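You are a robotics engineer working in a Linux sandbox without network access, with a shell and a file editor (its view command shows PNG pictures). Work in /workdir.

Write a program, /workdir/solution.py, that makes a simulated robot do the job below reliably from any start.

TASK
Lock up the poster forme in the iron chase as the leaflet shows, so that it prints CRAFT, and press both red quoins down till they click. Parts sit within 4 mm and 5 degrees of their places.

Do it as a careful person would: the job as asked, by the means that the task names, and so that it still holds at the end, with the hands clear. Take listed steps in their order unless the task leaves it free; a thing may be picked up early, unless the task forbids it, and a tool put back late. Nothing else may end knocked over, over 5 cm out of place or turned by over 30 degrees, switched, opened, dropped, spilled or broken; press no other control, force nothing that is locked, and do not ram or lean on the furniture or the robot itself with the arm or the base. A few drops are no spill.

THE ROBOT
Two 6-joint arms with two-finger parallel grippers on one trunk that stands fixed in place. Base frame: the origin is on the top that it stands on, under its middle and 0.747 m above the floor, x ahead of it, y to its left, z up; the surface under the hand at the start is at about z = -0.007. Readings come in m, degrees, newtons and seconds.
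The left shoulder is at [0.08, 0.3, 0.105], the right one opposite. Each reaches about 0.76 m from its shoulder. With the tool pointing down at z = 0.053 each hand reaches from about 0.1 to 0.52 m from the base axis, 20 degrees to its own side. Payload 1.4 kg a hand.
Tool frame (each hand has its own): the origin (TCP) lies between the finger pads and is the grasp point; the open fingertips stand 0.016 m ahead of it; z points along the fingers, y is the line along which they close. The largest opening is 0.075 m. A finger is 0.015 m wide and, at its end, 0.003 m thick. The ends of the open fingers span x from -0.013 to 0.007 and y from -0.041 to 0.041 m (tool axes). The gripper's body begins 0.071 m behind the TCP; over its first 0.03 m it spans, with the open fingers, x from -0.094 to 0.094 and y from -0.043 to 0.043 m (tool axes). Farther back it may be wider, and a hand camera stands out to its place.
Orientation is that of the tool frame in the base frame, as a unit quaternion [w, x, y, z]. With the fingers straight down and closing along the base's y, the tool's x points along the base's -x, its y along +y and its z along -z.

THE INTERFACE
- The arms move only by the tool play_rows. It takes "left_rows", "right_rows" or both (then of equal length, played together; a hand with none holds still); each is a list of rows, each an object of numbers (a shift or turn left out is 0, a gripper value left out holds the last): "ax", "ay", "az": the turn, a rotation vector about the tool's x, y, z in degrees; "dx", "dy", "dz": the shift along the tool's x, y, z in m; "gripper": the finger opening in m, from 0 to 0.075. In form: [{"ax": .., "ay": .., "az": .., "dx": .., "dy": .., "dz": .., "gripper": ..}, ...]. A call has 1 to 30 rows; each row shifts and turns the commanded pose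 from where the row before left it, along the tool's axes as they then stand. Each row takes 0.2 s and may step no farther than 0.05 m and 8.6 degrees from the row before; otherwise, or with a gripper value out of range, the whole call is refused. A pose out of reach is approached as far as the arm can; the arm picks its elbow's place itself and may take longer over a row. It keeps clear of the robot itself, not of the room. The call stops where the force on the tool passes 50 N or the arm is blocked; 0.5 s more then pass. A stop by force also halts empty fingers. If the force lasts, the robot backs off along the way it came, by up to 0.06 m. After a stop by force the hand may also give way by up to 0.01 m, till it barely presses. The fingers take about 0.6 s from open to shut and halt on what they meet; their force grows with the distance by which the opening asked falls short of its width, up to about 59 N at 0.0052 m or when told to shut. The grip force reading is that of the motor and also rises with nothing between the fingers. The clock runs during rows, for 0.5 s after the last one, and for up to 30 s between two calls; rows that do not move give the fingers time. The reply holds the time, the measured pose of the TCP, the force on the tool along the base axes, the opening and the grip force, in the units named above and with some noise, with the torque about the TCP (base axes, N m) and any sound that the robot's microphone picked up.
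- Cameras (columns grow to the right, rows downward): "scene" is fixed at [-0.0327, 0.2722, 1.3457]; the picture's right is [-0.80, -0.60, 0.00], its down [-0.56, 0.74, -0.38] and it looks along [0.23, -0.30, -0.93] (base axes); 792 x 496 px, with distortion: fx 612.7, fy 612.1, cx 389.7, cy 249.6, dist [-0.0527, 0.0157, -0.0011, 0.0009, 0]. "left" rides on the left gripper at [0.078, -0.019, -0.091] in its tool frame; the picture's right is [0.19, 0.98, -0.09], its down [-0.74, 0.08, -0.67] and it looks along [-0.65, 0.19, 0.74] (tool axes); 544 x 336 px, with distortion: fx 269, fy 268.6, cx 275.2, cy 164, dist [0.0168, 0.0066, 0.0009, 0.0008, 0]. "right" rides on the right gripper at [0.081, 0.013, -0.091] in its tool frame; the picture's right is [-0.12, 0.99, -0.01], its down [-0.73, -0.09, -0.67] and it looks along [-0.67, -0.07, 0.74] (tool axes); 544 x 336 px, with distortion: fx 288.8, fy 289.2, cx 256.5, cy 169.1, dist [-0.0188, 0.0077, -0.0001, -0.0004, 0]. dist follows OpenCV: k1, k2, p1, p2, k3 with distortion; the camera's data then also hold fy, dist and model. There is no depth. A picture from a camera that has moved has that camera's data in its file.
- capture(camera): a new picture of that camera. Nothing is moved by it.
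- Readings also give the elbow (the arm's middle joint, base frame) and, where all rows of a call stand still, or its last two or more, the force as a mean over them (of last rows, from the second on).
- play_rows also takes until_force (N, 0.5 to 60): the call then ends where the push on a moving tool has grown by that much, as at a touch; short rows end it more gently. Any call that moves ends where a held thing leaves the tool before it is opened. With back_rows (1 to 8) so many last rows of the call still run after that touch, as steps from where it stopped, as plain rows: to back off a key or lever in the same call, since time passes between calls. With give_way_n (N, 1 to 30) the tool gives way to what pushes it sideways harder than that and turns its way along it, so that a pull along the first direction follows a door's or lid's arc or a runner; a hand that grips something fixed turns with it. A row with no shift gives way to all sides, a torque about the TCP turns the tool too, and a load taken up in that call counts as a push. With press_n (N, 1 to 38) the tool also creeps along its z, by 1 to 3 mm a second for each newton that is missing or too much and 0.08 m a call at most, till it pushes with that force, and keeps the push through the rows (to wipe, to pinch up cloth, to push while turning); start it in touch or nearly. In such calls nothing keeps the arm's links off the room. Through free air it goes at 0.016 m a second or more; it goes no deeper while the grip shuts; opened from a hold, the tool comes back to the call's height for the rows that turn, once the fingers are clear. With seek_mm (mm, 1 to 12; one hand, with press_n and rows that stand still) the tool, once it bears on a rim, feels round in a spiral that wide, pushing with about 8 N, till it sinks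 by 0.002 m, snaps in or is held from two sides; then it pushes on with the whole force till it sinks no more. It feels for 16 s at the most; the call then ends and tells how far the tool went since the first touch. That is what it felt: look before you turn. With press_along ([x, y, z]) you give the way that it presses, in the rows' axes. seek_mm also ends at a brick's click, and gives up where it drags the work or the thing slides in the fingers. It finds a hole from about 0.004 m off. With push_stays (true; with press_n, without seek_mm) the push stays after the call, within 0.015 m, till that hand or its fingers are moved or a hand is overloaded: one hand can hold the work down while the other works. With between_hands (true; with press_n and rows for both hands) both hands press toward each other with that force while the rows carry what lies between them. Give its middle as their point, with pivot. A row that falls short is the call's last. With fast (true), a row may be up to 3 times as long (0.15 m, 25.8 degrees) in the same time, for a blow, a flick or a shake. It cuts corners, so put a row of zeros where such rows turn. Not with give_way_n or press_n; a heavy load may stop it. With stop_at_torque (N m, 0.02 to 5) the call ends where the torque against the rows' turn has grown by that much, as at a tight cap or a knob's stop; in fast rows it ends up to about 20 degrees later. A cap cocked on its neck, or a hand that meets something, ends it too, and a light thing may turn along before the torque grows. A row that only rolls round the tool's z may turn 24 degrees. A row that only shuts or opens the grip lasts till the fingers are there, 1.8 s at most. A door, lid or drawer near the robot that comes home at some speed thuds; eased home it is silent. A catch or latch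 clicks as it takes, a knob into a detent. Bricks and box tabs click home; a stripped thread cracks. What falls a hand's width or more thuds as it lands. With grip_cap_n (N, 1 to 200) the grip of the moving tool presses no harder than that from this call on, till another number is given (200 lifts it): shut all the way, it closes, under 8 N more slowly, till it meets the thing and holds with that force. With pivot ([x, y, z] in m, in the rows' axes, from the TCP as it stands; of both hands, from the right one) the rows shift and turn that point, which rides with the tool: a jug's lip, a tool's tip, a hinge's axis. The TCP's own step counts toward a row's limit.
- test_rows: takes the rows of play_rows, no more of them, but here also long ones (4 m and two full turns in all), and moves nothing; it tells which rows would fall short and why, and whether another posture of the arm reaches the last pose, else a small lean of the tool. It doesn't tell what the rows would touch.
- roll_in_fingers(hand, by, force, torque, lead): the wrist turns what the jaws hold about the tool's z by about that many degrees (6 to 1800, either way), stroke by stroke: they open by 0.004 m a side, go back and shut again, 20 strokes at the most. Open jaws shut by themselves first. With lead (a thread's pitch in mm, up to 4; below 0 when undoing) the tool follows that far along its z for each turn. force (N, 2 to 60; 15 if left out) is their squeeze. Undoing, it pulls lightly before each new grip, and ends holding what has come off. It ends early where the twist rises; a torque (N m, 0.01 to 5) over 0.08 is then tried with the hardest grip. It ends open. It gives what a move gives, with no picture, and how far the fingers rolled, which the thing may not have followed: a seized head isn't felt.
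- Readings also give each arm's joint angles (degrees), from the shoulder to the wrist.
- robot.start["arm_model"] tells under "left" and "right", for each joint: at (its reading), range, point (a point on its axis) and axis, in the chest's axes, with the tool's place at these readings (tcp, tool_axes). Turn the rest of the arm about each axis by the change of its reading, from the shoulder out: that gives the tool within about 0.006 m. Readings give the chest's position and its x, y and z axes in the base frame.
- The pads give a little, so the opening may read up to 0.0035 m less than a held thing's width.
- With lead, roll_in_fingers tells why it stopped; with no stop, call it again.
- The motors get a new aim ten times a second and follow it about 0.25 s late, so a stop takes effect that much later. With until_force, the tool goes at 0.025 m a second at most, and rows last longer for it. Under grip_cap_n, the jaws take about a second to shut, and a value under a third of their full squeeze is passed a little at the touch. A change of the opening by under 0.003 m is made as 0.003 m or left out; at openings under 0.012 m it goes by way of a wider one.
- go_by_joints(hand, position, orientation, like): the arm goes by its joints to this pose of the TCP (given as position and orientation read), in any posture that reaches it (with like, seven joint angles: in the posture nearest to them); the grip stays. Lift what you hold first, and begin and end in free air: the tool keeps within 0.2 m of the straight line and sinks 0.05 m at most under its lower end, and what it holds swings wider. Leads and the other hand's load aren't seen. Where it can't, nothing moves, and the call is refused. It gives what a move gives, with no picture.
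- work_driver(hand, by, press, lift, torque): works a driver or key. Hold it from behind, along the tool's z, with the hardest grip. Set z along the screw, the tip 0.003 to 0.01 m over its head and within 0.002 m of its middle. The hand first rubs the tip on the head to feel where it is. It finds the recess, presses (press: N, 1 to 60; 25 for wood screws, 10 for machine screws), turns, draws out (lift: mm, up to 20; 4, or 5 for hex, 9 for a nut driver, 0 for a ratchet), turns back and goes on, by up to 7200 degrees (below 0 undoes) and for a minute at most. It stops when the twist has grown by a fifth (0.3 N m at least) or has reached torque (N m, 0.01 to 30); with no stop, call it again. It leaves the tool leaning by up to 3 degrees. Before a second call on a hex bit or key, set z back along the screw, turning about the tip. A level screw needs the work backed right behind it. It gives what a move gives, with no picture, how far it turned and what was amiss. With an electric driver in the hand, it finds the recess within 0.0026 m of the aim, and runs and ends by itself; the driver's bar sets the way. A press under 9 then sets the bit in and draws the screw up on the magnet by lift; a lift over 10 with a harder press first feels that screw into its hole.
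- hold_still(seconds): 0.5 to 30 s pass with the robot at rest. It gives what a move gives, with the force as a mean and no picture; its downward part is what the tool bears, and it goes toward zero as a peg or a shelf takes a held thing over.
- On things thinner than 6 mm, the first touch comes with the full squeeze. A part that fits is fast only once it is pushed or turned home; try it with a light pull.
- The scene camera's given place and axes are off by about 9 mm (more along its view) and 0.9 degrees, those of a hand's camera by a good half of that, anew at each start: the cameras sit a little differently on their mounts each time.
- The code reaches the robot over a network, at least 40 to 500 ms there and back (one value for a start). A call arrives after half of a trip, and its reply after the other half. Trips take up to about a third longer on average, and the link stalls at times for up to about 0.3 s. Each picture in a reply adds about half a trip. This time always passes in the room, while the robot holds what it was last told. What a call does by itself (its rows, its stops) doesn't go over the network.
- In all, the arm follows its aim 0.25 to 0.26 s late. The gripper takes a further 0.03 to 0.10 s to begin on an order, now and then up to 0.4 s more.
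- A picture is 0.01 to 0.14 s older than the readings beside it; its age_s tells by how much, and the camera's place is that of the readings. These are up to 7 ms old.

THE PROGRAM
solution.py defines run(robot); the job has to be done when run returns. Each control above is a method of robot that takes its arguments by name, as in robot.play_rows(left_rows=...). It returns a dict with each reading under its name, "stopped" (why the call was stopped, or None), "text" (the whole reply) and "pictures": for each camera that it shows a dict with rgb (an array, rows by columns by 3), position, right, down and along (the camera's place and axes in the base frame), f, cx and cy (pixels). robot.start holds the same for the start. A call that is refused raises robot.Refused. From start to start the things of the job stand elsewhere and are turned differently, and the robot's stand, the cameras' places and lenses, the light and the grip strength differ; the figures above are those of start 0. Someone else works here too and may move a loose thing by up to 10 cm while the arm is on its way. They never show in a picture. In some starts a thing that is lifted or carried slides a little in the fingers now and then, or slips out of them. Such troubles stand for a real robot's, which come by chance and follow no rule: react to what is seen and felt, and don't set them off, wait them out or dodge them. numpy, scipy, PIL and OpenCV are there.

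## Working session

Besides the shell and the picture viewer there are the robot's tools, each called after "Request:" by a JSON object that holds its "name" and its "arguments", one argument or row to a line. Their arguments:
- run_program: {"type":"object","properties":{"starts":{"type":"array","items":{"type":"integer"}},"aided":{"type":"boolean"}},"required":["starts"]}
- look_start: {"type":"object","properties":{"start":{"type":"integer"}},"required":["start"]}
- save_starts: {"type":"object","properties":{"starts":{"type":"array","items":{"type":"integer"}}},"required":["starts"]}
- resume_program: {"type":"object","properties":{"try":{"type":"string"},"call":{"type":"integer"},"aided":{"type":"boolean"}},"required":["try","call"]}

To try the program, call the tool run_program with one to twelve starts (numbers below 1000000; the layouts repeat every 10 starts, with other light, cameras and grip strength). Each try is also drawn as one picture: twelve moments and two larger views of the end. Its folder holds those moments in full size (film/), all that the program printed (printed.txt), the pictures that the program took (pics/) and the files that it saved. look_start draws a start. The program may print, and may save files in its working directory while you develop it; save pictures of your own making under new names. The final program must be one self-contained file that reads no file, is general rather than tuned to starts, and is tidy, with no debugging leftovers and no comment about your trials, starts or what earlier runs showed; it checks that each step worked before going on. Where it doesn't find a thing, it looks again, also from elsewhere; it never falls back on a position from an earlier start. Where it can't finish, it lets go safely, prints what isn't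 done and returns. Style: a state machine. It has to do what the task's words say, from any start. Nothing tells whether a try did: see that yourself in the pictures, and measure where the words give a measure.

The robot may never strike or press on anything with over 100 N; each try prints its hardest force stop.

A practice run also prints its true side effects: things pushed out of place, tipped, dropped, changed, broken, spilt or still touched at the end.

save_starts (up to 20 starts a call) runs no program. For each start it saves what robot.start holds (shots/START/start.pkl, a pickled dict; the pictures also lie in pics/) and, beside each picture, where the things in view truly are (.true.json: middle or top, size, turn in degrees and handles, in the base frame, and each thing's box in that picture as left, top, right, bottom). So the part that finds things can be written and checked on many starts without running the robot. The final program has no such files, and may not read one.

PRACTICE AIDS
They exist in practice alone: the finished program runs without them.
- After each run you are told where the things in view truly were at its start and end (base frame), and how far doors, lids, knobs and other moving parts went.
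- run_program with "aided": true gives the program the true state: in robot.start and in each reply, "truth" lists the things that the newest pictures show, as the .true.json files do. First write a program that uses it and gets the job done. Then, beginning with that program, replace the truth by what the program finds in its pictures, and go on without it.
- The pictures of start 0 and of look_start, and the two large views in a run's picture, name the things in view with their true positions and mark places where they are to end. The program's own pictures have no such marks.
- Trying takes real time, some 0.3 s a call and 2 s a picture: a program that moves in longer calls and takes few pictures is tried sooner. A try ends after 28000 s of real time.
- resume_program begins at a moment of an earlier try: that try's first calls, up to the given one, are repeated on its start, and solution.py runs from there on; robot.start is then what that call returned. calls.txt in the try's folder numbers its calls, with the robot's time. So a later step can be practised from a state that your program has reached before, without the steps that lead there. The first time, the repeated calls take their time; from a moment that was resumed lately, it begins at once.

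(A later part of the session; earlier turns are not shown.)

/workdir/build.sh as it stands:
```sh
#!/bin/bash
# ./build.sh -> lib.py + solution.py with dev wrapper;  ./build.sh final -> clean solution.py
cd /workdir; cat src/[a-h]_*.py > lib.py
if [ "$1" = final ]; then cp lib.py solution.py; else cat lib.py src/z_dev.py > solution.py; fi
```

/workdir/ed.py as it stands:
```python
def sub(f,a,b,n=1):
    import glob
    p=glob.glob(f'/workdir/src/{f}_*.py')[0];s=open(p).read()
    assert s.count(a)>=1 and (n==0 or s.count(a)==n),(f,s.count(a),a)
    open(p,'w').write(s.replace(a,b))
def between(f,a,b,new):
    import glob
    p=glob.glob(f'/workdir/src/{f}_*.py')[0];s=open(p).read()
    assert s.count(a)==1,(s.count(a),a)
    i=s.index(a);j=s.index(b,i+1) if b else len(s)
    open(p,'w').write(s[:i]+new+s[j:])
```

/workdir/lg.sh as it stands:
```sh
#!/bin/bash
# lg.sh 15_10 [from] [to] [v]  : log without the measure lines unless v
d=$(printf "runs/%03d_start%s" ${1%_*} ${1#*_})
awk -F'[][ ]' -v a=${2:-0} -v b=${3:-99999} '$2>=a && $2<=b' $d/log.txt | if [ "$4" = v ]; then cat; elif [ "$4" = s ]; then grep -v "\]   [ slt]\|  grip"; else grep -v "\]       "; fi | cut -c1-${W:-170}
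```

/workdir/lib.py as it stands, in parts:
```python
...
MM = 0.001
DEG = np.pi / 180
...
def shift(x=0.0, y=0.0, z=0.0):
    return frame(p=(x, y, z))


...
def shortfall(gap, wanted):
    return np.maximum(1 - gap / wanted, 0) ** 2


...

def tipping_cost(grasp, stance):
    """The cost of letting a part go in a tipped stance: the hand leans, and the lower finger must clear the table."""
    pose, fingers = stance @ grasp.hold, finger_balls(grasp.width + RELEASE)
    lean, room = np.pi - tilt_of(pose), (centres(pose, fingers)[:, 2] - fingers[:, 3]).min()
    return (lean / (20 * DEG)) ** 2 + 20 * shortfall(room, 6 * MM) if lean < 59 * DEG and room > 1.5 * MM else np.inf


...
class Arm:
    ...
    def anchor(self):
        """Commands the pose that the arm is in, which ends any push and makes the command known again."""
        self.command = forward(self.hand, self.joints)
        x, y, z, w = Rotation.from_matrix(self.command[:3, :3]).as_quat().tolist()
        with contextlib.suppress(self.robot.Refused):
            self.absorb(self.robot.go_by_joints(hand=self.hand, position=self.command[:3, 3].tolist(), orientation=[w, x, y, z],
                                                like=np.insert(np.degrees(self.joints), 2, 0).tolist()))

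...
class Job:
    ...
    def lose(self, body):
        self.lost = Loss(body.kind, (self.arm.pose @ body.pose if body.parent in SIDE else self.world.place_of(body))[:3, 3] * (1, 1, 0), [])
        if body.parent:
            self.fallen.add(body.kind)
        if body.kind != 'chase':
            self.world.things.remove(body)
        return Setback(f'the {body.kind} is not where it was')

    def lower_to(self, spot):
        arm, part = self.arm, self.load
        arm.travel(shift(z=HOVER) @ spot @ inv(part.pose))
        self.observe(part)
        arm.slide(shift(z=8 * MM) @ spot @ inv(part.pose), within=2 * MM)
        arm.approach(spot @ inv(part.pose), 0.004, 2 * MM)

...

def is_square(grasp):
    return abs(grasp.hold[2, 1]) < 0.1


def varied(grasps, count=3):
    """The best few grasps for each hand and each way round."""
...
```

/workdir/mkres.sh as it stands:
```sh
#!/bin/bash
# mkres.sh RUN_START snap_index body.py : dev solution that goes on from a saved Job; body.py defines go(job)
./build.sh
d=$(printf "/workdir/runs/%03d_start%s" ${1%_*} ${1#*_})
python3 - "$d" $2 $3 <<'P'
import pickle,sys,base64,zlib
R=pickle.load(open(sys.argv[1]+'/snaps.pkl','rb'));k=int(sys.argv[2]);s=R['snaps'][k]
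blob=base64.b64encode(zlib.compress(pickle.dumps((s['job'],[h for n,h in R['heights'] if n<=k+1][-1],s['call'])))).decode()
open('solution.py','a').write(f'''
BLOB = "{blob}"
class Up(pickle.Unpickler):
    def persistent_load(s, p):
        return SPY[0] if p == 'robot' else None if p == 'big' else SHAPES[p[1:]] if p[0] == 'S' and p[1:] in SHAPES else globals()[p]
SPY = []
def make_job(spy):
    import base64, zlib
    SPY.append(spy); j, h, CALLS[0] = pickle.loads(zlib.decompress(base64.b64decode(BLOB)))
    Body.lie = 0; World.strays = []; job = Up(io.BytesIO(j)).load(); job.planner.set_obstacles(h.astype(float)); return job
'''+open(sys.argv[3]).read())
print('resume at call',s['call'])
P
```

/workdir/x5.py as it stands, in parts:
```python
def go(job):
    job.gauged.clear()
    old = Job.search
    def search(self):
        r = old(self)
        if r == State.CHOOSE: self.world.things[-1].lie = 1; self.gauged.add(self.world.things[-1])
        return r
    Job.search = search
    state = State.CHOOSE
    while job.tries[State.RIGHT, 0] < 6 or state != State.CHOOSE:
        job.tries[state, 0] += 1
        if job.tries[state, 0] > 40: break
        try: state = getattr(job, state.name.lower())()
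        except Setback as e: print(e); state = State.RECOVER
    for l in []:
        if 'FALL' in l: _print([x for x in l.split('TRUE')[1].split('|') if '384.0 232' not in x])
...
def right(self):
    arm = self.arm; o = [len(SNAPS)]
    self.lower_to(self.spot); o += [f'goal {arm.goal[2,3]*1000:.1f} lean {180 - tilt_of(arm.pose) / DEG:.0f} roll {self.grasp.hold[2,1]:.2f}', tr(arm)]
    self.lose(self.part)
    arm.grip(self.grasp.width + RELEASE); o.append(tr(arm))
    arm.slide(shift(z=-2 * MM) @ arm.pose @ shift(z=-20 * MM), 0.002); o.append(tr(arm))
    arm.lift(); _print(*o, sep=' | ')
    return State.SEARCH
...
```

Request:
{"name": "resume_program", "arguments": {
  "try": "034_start57",
  "call": 428,
  "aided": true
}}

```text
start 57: the program ran to its end; ended at 1426 s after 322 calls; force stops 0; side effects: none; picture: runs/040_start57/film.png
truly, at the start (base frame, m): iron chase middle [0.326, 0.219, 0.003], turned -97.0 degrees; wooden t letter middle [0.163, 0.467, 0.007], turned -104.0 degrees; wooden f letter middle [0.336, 0.432, 0.007], turned -177.0 degrees; wooden r letter middle [0.192, 0.371, 0.007], turned -161.0 degrees; wooden c letter middle [0.377, 0.619, 0.007], turned -109.0 degrees; wooden arrow block middle [0.305, 0.074, 0.007], turned -8.0 degrees; long furniture strip middle [0.264, -0.008, 0.003], turned 17.0 degrees; long furniture strip middle [0.463, 0.333, 0.003], turned -68.0 degrees; short furniture strip middle [0.366, -0.184, 0.003], turned 146.0 degrees; long wedge quoin middle [0.38, -0.066, 0.006], turned -62.0 degrees; short wedge quoin middle [0.19, 0.135, 0.006], turned 59.0 degrees; tub middle [0.566, -0.279, 0.06], turned -160.0 degrees; wooden k letter middle [0.463, 0.491, 0.015], turned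 115.0 degrees; poster forme leaflet middle [0.612, 0.166, 0.128], turned -96.0 degrees; wooden e letter middle [0.308, 0.515, 0.006], turned -50.0 degrees; developer tank middle [0.566, 0.573, 0.061], turned 59.0 degrees
truly, at the end (base frame, m): 
6 | goal 25.6 lean 54 roll 0.00 | (436.4 25.7) F-0.8 x453 t36 z-2 | (436.4 25.8) F0.6 x464 t90 z-4 | (420.5 35.5) F-0.9 x464 t90 z-4
[485] the long strip is not where it was
46 | goal 24.0 lean 53 roll 0.00 | (414.2 22.7) F1.0 x418 t37 z-4 | (414.4 21.2) F-0.3 x417 t27 z-4 | (400.8 33.8) F0.3 x415 t0 z-4
54 | goal 28.1 lean 43 roll 0.21 | (415.7 27.6) F-0.9 x416 t48 z-1 | (416.5 28.5) F-0.1 x425 t0 z-4 | (404.5 42.3) F0.2 x425 t0 z-4
62 | goal 28.8 lean 43 roll 0.21 | (415.3 28.0) F-1.1 x415 t47 z-2 | (415.4 27.9) F-1.3 x422 t0 z-4 | (403.1 41.2) F-0.4 x422 t0 z-4
[686] the fingers did not close on the long strip
72 | goal 20.2 lean 55 roll 0.00 | (391.1 19.6) F0.6 x395 t55 z-4 | (391.0 18.9) F0.7 x395 t62 z-4 | (376.0 30.6) F-0.3 -
80 | goal 24.0 lean 43 roll -0.21 | (390.7 23.5) F0.1 - | (390.1 22.6) F0.8 - | (377.7 36.0) F-0.2 -
calls 750 looks 86 t 1425 cpu 131 scale 0.951 clicked 0
```

```bash
cd /workdir && export OMP_NUM_THREADS=1 && cat > e15.py <<'E'
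from ed import *
sub('g','''        self.lower_to(self.spot)
        self.lose(self.part)''','''        self.lower_to(shift(z=-4 * MM) @ self.spot)
        arm.anchor()
        self.lose(self.part)''')
sub('g','''def is_square(grasp):
    return abs(grasp.hold[2, 1]) < 0.1


''','')
sub('e','''def tipping_cost(''','''def is_square(grasp):
    return abs(grasp.hold[2, 1]) < 0.1


def tipping_cost(''')
sub('e','''    return (lean / (20 * DEG)) ** 2 + 20 * shortfall(room, 6 * MM) if lean < 59 * DEG and room > 1.5 * MM else np.inf
''','''    if lean > 59 * DEG or room < 1.5 * MM:
        return np.inf
    return (lean / (20 * DEG)) ** 2 + 20 * shortfall(room, 6 * MM) + 15 * (not is_square(grasp))
''')
E
python3 e15.py; sed -i 's/self.lower_to(self.spot); o/self.lower_to(shift(z=-4*MM) @ self.spot); arm.anchor(); o/; s/State.RIGHT, 0\] < 6/State.RIGHT, 0] < 8/' x5.py; ./mkres.sh 34_57 105 x5.py
```

```text
resume at call 428
```

Request:
{"name": "resume_program", "arguments": {
  "try": "034_start57",
  "call": 428,
  "aided": true
}}

```text
start 57: the program ran to its end; ended at 2366 s after 838 calls; force stops 0; side effects: none; picture: runs/041_start57/film.png
truly, at the start (base frame, m): iron chase middle [0.326, 0.219, 0.003], turned -97.0 degrees; wooden t letter middle [0.163, 0.467, 0.007], turned -104.0 degrees; wooden f letter middle [0.336, 0.432, 0.007], turned -177.0 degrees; wooden r letter middle [0.192, 0.371, 0.007], turned -161.0 degrees; wooden c letter middle [0.377, 0.619, 0.007], turned -109.0 degrees; wooden arrow block middle [0.305, 0.074, 0.007], turned -8.0 degrees; long furniture strip middle [0.264, -0.008, 0.003], turned 17.0 degrees; long furniture strip middle [0.463, 0.333, 0.003], turned -68.0 degrees; short furniture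 strip middle [0.366, -0.184, 0.003], turned 146.0 degrees; long wedge quoin middle [0.38, -0.066, 0.006], turned -62.0 degrees; short wedge quoin middle [0.19, 0.135, 0.006], turned 59.0 degrees; tub middle [0.566, -0.279, 0.06], turned -160.0 degrees; wooden k letter middle [0.463, 0.491, 0.015], turned 115.0 degrees; poster forme leaflet middle [0.612, 0.166, 0.128], turned -96.0 degrees; wooden e letter middle [0.308, 0.515, 0.006], turned -50.0 degrees; developer tank middle [0.566, 0.573, 0.061], turned 59.0 degrees
truly, at the end (base frame, m): iron chase middle [0.383, 0.241, 0.003], turned -83.0 degrees; wooden t letter middle [0.397, 0.325, 0.011], turned -83.0 degrees; wooden f letter middle [0.4, 0.297, 0.011], turned -83.0 degrees; wooden a letter middle [0.403, 0.266, 0.011], turned -83.0 degrees; wooden r letter middle [0.407, 0.232, 0.011], turned -83.0 degrees; wooden c letter middle [0.411, 0.2, 0.011], turned -83.0 degrees; wooden arrow block middle [0.367, 0.257, 0.011], turned -83.0 degrees; long furniture strip middle [0.436, 0.265, 0.007], turned 97.0 degrees; long furniture strip middle [0.347, 0.255, 0.007], turned 97.0 degrees; short furniture strip middle [0.4, 0.175, 0.007], turned -173.0 degrees; long wedge quoin middle [0.328, 0.253, 0.011], turned -83.0 degrees; short wedge quoin middle [0.403, 0.156, 0.01], turned -83.0 degrees; poster forme leaflet middle [0.612, 0.166, 0.128], turned -96.0 degrees; wooden k letter middle [0.463, 0.491, 0.015], turned 115.0 degrees; wooden e letter middle [0.308, 0.515, 0.006], turned -50.0 degrees; tub middle [0.566, -0.279, 0.06], turned -160.0 degrees
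6 | goal 20.8 lean 54 roll 0.00 | (438.5 22.6) F-0.5 x454 t36 z-4 | (438.4 22.5) F0.4 x453 t29 z-4 | (424.1 33.5) F0.2 x451 t0 z-4
[485] the long strip is not where it was
[725] the side quoin did not click
[742] the side quoin did not click
[791] the side quoin did not click
[809] the chase is not where it was
[881] only one hand has found the chase
[934] the side quoin did not click
[949] the side quoin did not click
[1000] the side quoin did not click
[1015] the side quoin did not click
[1063] the side quoin did not click
[1078] the side quoin did not click
[1127] the side quoin did not click
[1139] the chase is not where it was
[1201] the side quoin did not click
[1216] the side quoin did not click
[1266] the side quoin did not click
calls 1266 looks 169 t 2366 cpu 165 scale 0.952 clicked 0
```

```bash
cd /workdir && export OMP_NUM_THREADS=1 && W=130 ./lg.sh 41_57 700 775 | grep -v "look\|test_rows" | head -60
```

```text
[703 1334s]   slide n=5 miss 0.4/1.0 (0.3 -0.2 -0.1) z (46.2) F [0.4, 0.5, 0.9]
[704 1336s]   slide n=1 miss 3.0/inf (0.4 -0.2 3.0) z (38.2) F [0.5, -0.2, 2.7]
[705 1338s]   ! play_rows None {'left_still pressing with': 10}
[705 1338s]   press 10 (324.6 132.2 38.0) [1.8, -0.4, 10.2]
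[706 1341s]   ! play_rows None {'left_still pressing with': 18, 'heard': 'snap'}
[706 1341s]   press 18 (324.5 131.6 36.1) [2.2, -0.3, 15.9]
[708 1344s]   slide n=1 miss 2.6/inf (-0.5 0.2 -2.4) z (85.0) F [-0.2, 0.6, -1.0]
[708 1344s]   => side quoin (0.0 -0.0 0.0)<0.8> true (1.0 0.2) 1 z5 t0
[708 1344s] PRESS side quoin cpu 94
[711 1346s]   travel left (324.8 129.4 70.2) err (1.4 -1.0 1.2)
[715 1352s]   slide n=3 miss 0.8/1.0 (0.5 -0.4 0.3) z (46.2) F [-2.2, -0.3, -0.3]
[716 1355s]   slide n=1 miss 1.8/inf (0.1 -0.1 1.7) z (38.2) F [-0.8, -0.2, 2.5]
[717 1357s]   ! play_rows None {'left_still pressing with': 10}
[717 1357s]   press 10 (324.9 132.2 36.7) [1.6, -1.0, 11.0]
[718 1360s]   ! play_rows None {'left_still pressing with': 18}
[718 1360s]   press 18 (324.9 131.7 35.9) [1.2, 0.2, 16.2]
[719 1362s]   ! play_rows None {'left_still pressing with': 26}
[719 1362s]   press 26 (324.2 131.5 35.2) [2.0, 0.7, 24.3]
[720 1364s]   ! play_rows None {'left_still pressing with': 32}
[720 1364s]   press 32 (322.6 131.1 32.9) [0.4, 1.7, 30.3]
[721 1367s]   ! play_rows None {'left_still pressing with': 38}
[721 1367s]   press 38 (321.9 131.5 30.0) [0.0, 1.6, 36.4]
[722 1369s]   ! play_rows None {'left_still pressing with': 38}
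[722 1369s]   press 38 (322.0 131.5 29.9) [0.2, 2.3, 38.3]
[724 1372s]   slide n=1 miss 1.8/inf (-0.2 0.6 -1.6) z (84.3) F [0.0, -0.7, 0.5]
[725 1372s] PRINT the side quoin did not click
[725 1372s] RECOVER side quoin cpu 95
[725 1372s] PRESS side quoin cpu 95
[728 1376s]   travel left (325.0 129.9 70.2) err (-0.5 0.1 0.4)
[732 1383s]   slide n=3 miss 0.8/1.0 (0.1 0.1 -0.7) z (46.2) F [0.2, 0.0, -0.6]
[733 1385s]   slide n=1 miss 2.0/inf (-0.0 -0.0 2.0) z (38.2) F [0.8, 1.0, 1.8]
[734 1387s]   ! play_rows None {'left_still pressing with': 10}
[734 1387s]   press 10 (324.4 131.6 36.0) [0.4, -0.9, 9.8]
[735 1390s]   ! play_rows None {'left_still pressing with': 18}
[735 1390s]   press 18 (324.3 131.7 35.1) [1.1, 0.8, 17.4]
[736 1392s]   ! play_rows None {'left_still pressing with': 26}
[736 1392s]   press 26 (324.0 131.3 34.8) [0.6, 0.8, 24.1]
[737 1394s]   ! play_rows None {'left_still pressing with': 32}
[737 1394s]   press 32 (322.5 132.2 32.5) [0.9, 1.1, 30.7]
[738 1397s]   ! play_rows None {'left_still pressing with': 38}
[738 1397s]   press 38 (321.7 132.2 29.6) [-0.8, 2.5, 37.1]
[739 1399s]   ! play_rows None {'left_still pressing with': 38}
[739 1399s]   press 38 (321.7 132.2 29.5) [0.1, 2.1, 38.3]
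[741 1402s]   slide n=1 miss 1.2/inf (-0.2 0.4 -1.1) z (84.7) F [-0.4, 0.2, -1.1]
[742 1402s] PRINT the side quoin did not click
[742 1402s] RECOVER side quoin cpu 96
[744 1402s] PICK side quoin cpu 96
[744 1402s]   grasp left w 53.0 cost 0.3 tilt 8 at (326.5 128.8 4.1) 
[746 1408s]   travel left (327.0 132.6 77.1) err (0.3 -0.3 -0.5)
[748 1411s]   slide n=1 miss 1.1/3.0 (-0.3 1.0 0.2) z (52.1) F [0.7, -0.5, 0.6]
[750 1414s]   slide n=1 miss 0.6/1.5 (-0.4 0.3 0.3) z (32.1) F [0.2, -0.2, 0.5]
[751 1415s]   grip (0.0 52.6)
[752 1418s]   ! play_rows None {'heard': 'pop'}
[752 1418s]   slide n=1 miss 2.0/inf (-0.1 -0.1 -1.9) z (77.3) F [0.2, 0.0, -0.7]
[752 1418s] SET side quoin cpu 97
[754 1419s]   travel left (327.0 132.6 80.9) err (-0.4 0.7 -1.2)
[756 1422s]   slide n=1 miss 1.2/2.0 (0.2 0.7 0.8) z (54.4) F [0.5, 0.0, 0.5]
[758 1424s]   slide n=1 miss 0.9/1.0 (0.4 0.5 -0.6) z (51.5) F [0.5, -0.3, -0.4]
[760 1428s]   grip (57.0 56.9)
[761 1430s]   slide n=1 miss 0.8/inf (0.1 0.6 -0.6) z (83.1) F [-0.1, -0.4, -0.8]
```

```bash
cd /workdir && export OMP_NUM_THREADS=1 && W=130 ./lg.sh 41_57 791 809 | grep -v "test_rows" | head -20;  W=130 ./lg.sh 41_57 1130 1139 | grep -v "look\|test_rows" | head -20; grep -c pop runs/041_start57/log.txt
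```

```text
[791 1483s]   look #78 left (322.9 128.5 84.5) <25.7 14.7 97.6 65.7 86.3 36.3>
[791 1483s] PRINT the side quoin did not click
[791 1483s] RECOVER side quoin cpu 100
[791 1483s] PRESS side quoin cpu 100
[793 1488s]   travel left (226.6 391.8 268.7) err (-0.7 1.2 1.6)
[797 1500s]   travel right (327.4 126.1 70.2) err (-0.8 0.1 1.4)
[798 1500s]   look #79 right (328.1 126.2 72.2) <62.3 41.0 61.2 64.0 84.9 -108.2>
[802 1508s]   slide n=4 miss 0.7/1.0 (-0.1 0.2 -0.6) z (46.2) F [-0.6, -1.2, -0.2]
[803 1511s]   slide n=1 miss 4.8/inf (0.4 1.3 4.6) z (38.2) F [-0.8, 0.8, 4.8]
[804 1513s]   ! play_rows None {'right_still pressing with': 10}
[804 1513s]   press 10 (319.5 146.9 47.2) [-1.3, -1.0, 9.6]
[805 1516s]   ! play_rows None {'right_still pressing with': 18}
[805 1516s]   press 18 (320.0 147.4 46.3) [-1.9, -2.3, 13.7]
[806 1518s]   ! play_rows None {'right_still pressing with': 26}
[806 1518s]   press 26 (339.7 180.5 47.3) [-3.1, -3.3, 16.3]
[808 1521s]   slide n=1 miss 5.7/inf (0.9 0.2 -5.6) z (87.3) F [0.3, 0.5, -1.2]
[809 1521s]   look #80 right (348.9 162.8 81.7) <63.0 39.8 64.4 50.7 87.7 -108.4>
[809 1521s] PRINT the chase is not where it was
[809 1521s] RECOVER side quoin cpu 102
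[809 1521s] SEARCH side quoin cpu 102
[1130 2131s]   travel left (346.2 170.0 70.4) err (-0.9 0.0 0.6)
[1132 2134s]   slide n=1 miss 0.6/1.0 (-0.3 0.1 0.4) z (46.4) F [-0.5, 1.0, 0.5]
[1133 2136s]   slide n=1 miss 3.1/inf (-0.1 0.1 3.1) z (38.4) F [-1.2, 0.8, 3.1]
[1134 2139s]   ! play_rows None {'left_still pressing with': 10}
[1134 2139s]   press 10 (347.5 175.3 39.1) [-1.7, 1.6, 10.4]
[1135 2141s]   ! play_rows None {'left_still pressing with': 18}
[1135 2141s]   press 18 (347.4 175.0 38.2) [-2.5, 2.1, 17.9]
[1136 2144s]   ! play_rows None {'left_still pressing with': 26}
[1136 2144s]   press 26 (376.5 161.2 37.4) [-3.7, 2.6, 20.3]
[1138 2147s]   slide n=1 miss 0.8/inf (-0.0 0.4 -0.6) z (86.2) F [-1.1, -0.7, -1.5]
[1139 2147s] PRINT the chase is not where it was
[1139 2147s] RECOVER side quoin cpu 149
[1139 2147s] SEARCH side quoin cpu 149
7
```

```bash
cd /workdir && wc -l src/*.py && cat src/f_arm.py
```

```text
   166 src/a_geo.py
   160 src/b_shapes.py
   316 src/c_vision.py
   594 src/d_world.py
    22 src/dev.py
   253 src/e_plan.py
   192 src/f_arm.py
   489 src/g_job.py
    88 src/kin.py
   102 src/z_dev.py
  2382 total


# ---------------------------------------------------------------------- arms

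ROW_KEYS = ('ax', 'ay', 'az', 'dx', 'dy', 'dz')
ROW_UNITS, ROW_RESOLUTION = np.repeat([DEG, 1], 3), np.repeat([0.01 * DEG, 0.1 * MM], 3)
WIDEST = 0.075


class Setback(Exception):
    """A step did not go as planned."""


class Arm:
    """One arm, moved to true poses over the table in spite of its errors and its friction."""

    def __init__(self, robot, hand, world, planner):
        self.robot, self.hand, self.world, self.planner = robot, hand, world, planner
        self.joints, self.sway = joint_reading(robot.start, hand), np.zeros(6)
        self.lag = np.outer((-1, 1), np.radians([.25, .5, .55, .33, .33, .33]))
        self.clicks, self.goal = 0, np.eye(4)
        self.absorb(robot.start)
        self.anchor()

    @property
    def pose(self):
        return self.world.tool(self.hand, self.joints, self.sway)

    @property
    def load(self):
        return next(iter(self.world.on(self.hand)), None)

    def absorb(self, reply):
        joints = inverse(self.hand, tool_reading(reply, self.hand))
        self.sway = np.clip(self.sway + (joints - self.joints) / (0.3 * DEG), -1, 1)
        self.joints, self.opening, self.force = joints, reply[self.hand + '_opening'], reply[self.hand + '_wrist_force']
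        self.clicks += any(sound in reply.get('heard', '') for sound in ('click', 'snap'))

    def anchor(self):
        """Commands the pose that the arm is in, which ends any push and makes the command known again."""
        self.command = forward(self.hand, self.joints)
        x, y, z, w = Rotation.from_matrix(self.command[:3, :3]).as_quat().tolist()
        with contextlib.suppress(self.robot.Refused):
            self.absorb(self.robot.go_by_joints(hand=self.hand, position=self.command[:3, 3].tolist(), orientation=[w, x, y, z],
                                                like=np.insert(np.degrees(self.joints), 2, 0).tolist()))

    def timed(self, postures, pace):
        """The commanded pose after each row on a way through these joint angles, easing in and out."""
        knots = np.vstack([inverse(self.hand, self.command), postures])
        poses = forward(self.hand, knots)
        steps = np.array([step_of(T) for T in inv(poses[:-1]) @ poses[1:]])
        lengths = np.max([np.linalg.norm(steps[:, 3:], axis=1) / pace, np.linalg.norm(steps[:, :3], axis=1) / (6 * DEG),
                          np.abs(np.diff(knots, axis=0)).max(1) / (6 * DEG)], 0)
        marks = np.r_[0, np.cumsum(lengths + 1e-6)]
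        count = int(np.ceil(marks[-1])) + (2 if marks[-1] > 1 else 0)
        speeds = np.minimum(np.minimum(np.arange(1, count + 1) * 0.5, np.arange(count, 0, -1) ** 2 * 0.13), 1)
        times = np.cumsum(speeds) / speeds.sum() * marks[-1]
        return forward(self.hand, np.array([np.interp(times, marks, column) for column in knots.T]).T)

    def rows(self, poses, opening=None):
        """The rows that lead through these poses, each making up for the rounding of those before it."""
        rows, command = [], self.command
        for pose in poses:
            step = np.rint(step_of(inv(command) @ pose) / ROW_RESOLUTION) * ROW_RESOLUTION
            rows.append(dict(zip(ROW_KEYS, (step / ROW_UNITS).tolist())))
            command = command @ motion(step)
        if opening is not None and not self.load:
            rows[0]['gripper'] = float(min(opening, WIDEST))
        return rows

    def send(self, rows, **options):
        reply = self.robot.play_rows(**{self.hand + '_rows': rows}, **options)
        self.absorb(reply)
        return reply

    def play(self, rows):
        """Plays the rows, and tells whether the arm was let follow them to the end."""
        reply = self.send(rows)
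        for row in rows:
            self.command = self.command @ motion([row.get(key, 0) for key in ROW_KEYS] * ROW_UNITS)
        followed = not (reply['stopped'] or 'out of reach' in reply['text'])
        if not followed:
            self.anchor()
        if reply['stopped']:
            raise Setback(f"the {self.hand} arm stopped: {reply['stopped']}")
        return followed

    def drive(self, postures, pace=0.035, opening=None):
        """Commands these joint angles, learns how far the joints lag, and tells whether the arm moved freely."""
        before, poses = self.joints, self.timed(postures, pace)
        for k in range(0, len(poses), 29):
            if not self.play(self.rows(poses[k:k + 29], opening) + [{}]):
                return False
        trail = postures[-1] - self.joints
        if np.abs(trail).max() > 1.7 * DEG or np.linalg.norm(self.force) > 6:
            self.anchor()
            return False
        if np.linalg.norm(self.force) < 3:
            sure = (np.abs(self.joints - before) > 0.15 * DEG) & (np.abs(self.sway) > 0.5)
            side = (self.sway > 0).astype(int)[sure]
            self.lag[side, sure] += 0.15 * np.clip(trail[sure] - self.lag[side, sure], -0.4 * DEG, 0.4 * DEG)
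        return True

    def readings_for(self, poses):
        """The joint readings along a way through these true poses, and each joint's sense of motion."""
        true = inverse(self.hand, inv(self.world.stand(self.hand)) @ np.array([self.pose, *poses]))
        sway = np.array(list(itertools.accumulate(np.diff(true, axis=0) / (0.15 * DEG),
                                                  lambda a, b: np.clip(a + b, -1, 1), initial=self.sway)))
        return (true - self.world.joint_error(self.hand, true, sway))[1:], sway[1:]

    def commands_for(self, poses):
        joints, sway = self.readings_for(poses)
        return joints + self.lag.mean(0) + sway * np.diff(self.lag, axis=0) / 2

    def allows(self, way, then, opening):
        poses = self.timed(self.commands_for(way), 0.04)
        poses = [*poses[np.unique(np.linspace(0, len(poses) - 1, 30 - len(then)).round().astype(int))],
                 *forward(self.hand, self.commands_for(then))]
        return 'short' not in self.robot.test_rows(**{self.hand + '_rows': self.rows(poses, opening)})['text']

    def way_to(self, goal, opening, then=()):
        """A clear way to the goal, from which the arm can go on through `then`; None if there is none."""
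        ways = self.planner.paths(self.hand, self.pose, goal, max(opening or 0, self.opening), self.load)
        return next((way for way in itertools.islice(ways, 3 if then else 7) if self.allows(way, [goal, *then], opening)), None)

    def travel(self, goal, opening=None):
        self.goal, way = goal, self.way_to(goal, opening)
        if way is None:
            raise Setback(f'the {self.hand} arm has no clear way')
        self.drive(self.commands_for(way), 0.025 if self.load else 0.035, opening)
        if self.miss(goal) > 20 * MM:
            raise Setback(f'the {self.hand} arm did not get there')

    def miss(self, goal):
        step = step_of(inv(goal) @ self.pose)
        return np.hypot(np.linalg.norm(step[3:]), 0.06 * np.linalg.norm(step[:3]))

    def approach(self, goal, pace, within):
        """Goes straight to the goal, then corrects until the tool is `within` reach of it or something is in the way."""
        start, self.goal = self.pose, goal
        step = step_of(inv(start) @ goal)
        checks = not self.drive(self.commands_for([start @ motion(step * t) for t in (0.05, 0.3, 0.6, 1)]), pace)
        for _ in range(6):
            if self.miss(goal) < within or checks > 1:
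                break
            trail = inverse(self.hand, self.command) - self.joints
            fresh, error = self.commands_for([goal])[0], self.readings_for([goal])[0][0] - self.joints
            urged = np.clip(self.joints + trail + 0.8 * error, fresh - 0.4 * DEG, fresh + 0.4 * DEG)
            checks += not self.drive([np.where(error * trail > 0, urged, fresh)], 0.002)

    def slide(self, goal, pace=0.01, within=np.inf):
        self.approach(goal, pace, within)
        if self.miss(goal) > within + 4 * MM:
            self.anchor()
            raise Setback(f'the {self.hand} hand is held up')

    def bear_down(self, forces):
        """Pushes down with one force after the other, and tells whether something clicked. Stops if the fingers skid."""
        heard, start = self.clicks, self.pose
        for force in forces:
            reply = self.send([{}] * 8, press_n=force, press_along=(-self.pose[2, :3]).tolist(), push_stays=True)
            if self.clicks > heard or reply['stopped'] or np.linalg.norm((self.pose - start)[:2, 3]) > 3.5 * MM:
                break
        self.anchor()
        return self.clicks > heard

    def touch_down(self):
        down = dict(zip(ROW_KEYS[3:], (-self.pose[2, :3] * self.pose[2, 3] / 30).tolist()))
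        self.send([down] * 30, until_force=6)
        self.anchor()

    def lift(self, height=HOVER):
        self.slide(shift(z=height) @ self.pose, 0.012)

    def grip(self, opening):
        self.play([{'gripper': float(min(opening, WIDEST))}, {}, {}])

    def look(self):
        data = self.robot.capture(camera=self.hand)['pictures'][self.hand]
        joints = inverse(self.hand, camera_reading(data) @ inv(self.world.given_mount[self.hand]))
        view = View(self.hand, joints, self.sway, self.opening, Picture(data, self.world.gains[self.hand]))
        self.world.attend(view)
        return view

    def sweep(self, postures):
        """Takes a picture in each of these high postures, and parks."""
        views = []
        for posture in postures:
            self.drive([posture], opening=0)
            views.append(self.look())
        self.drive([PARK])
        return views
```

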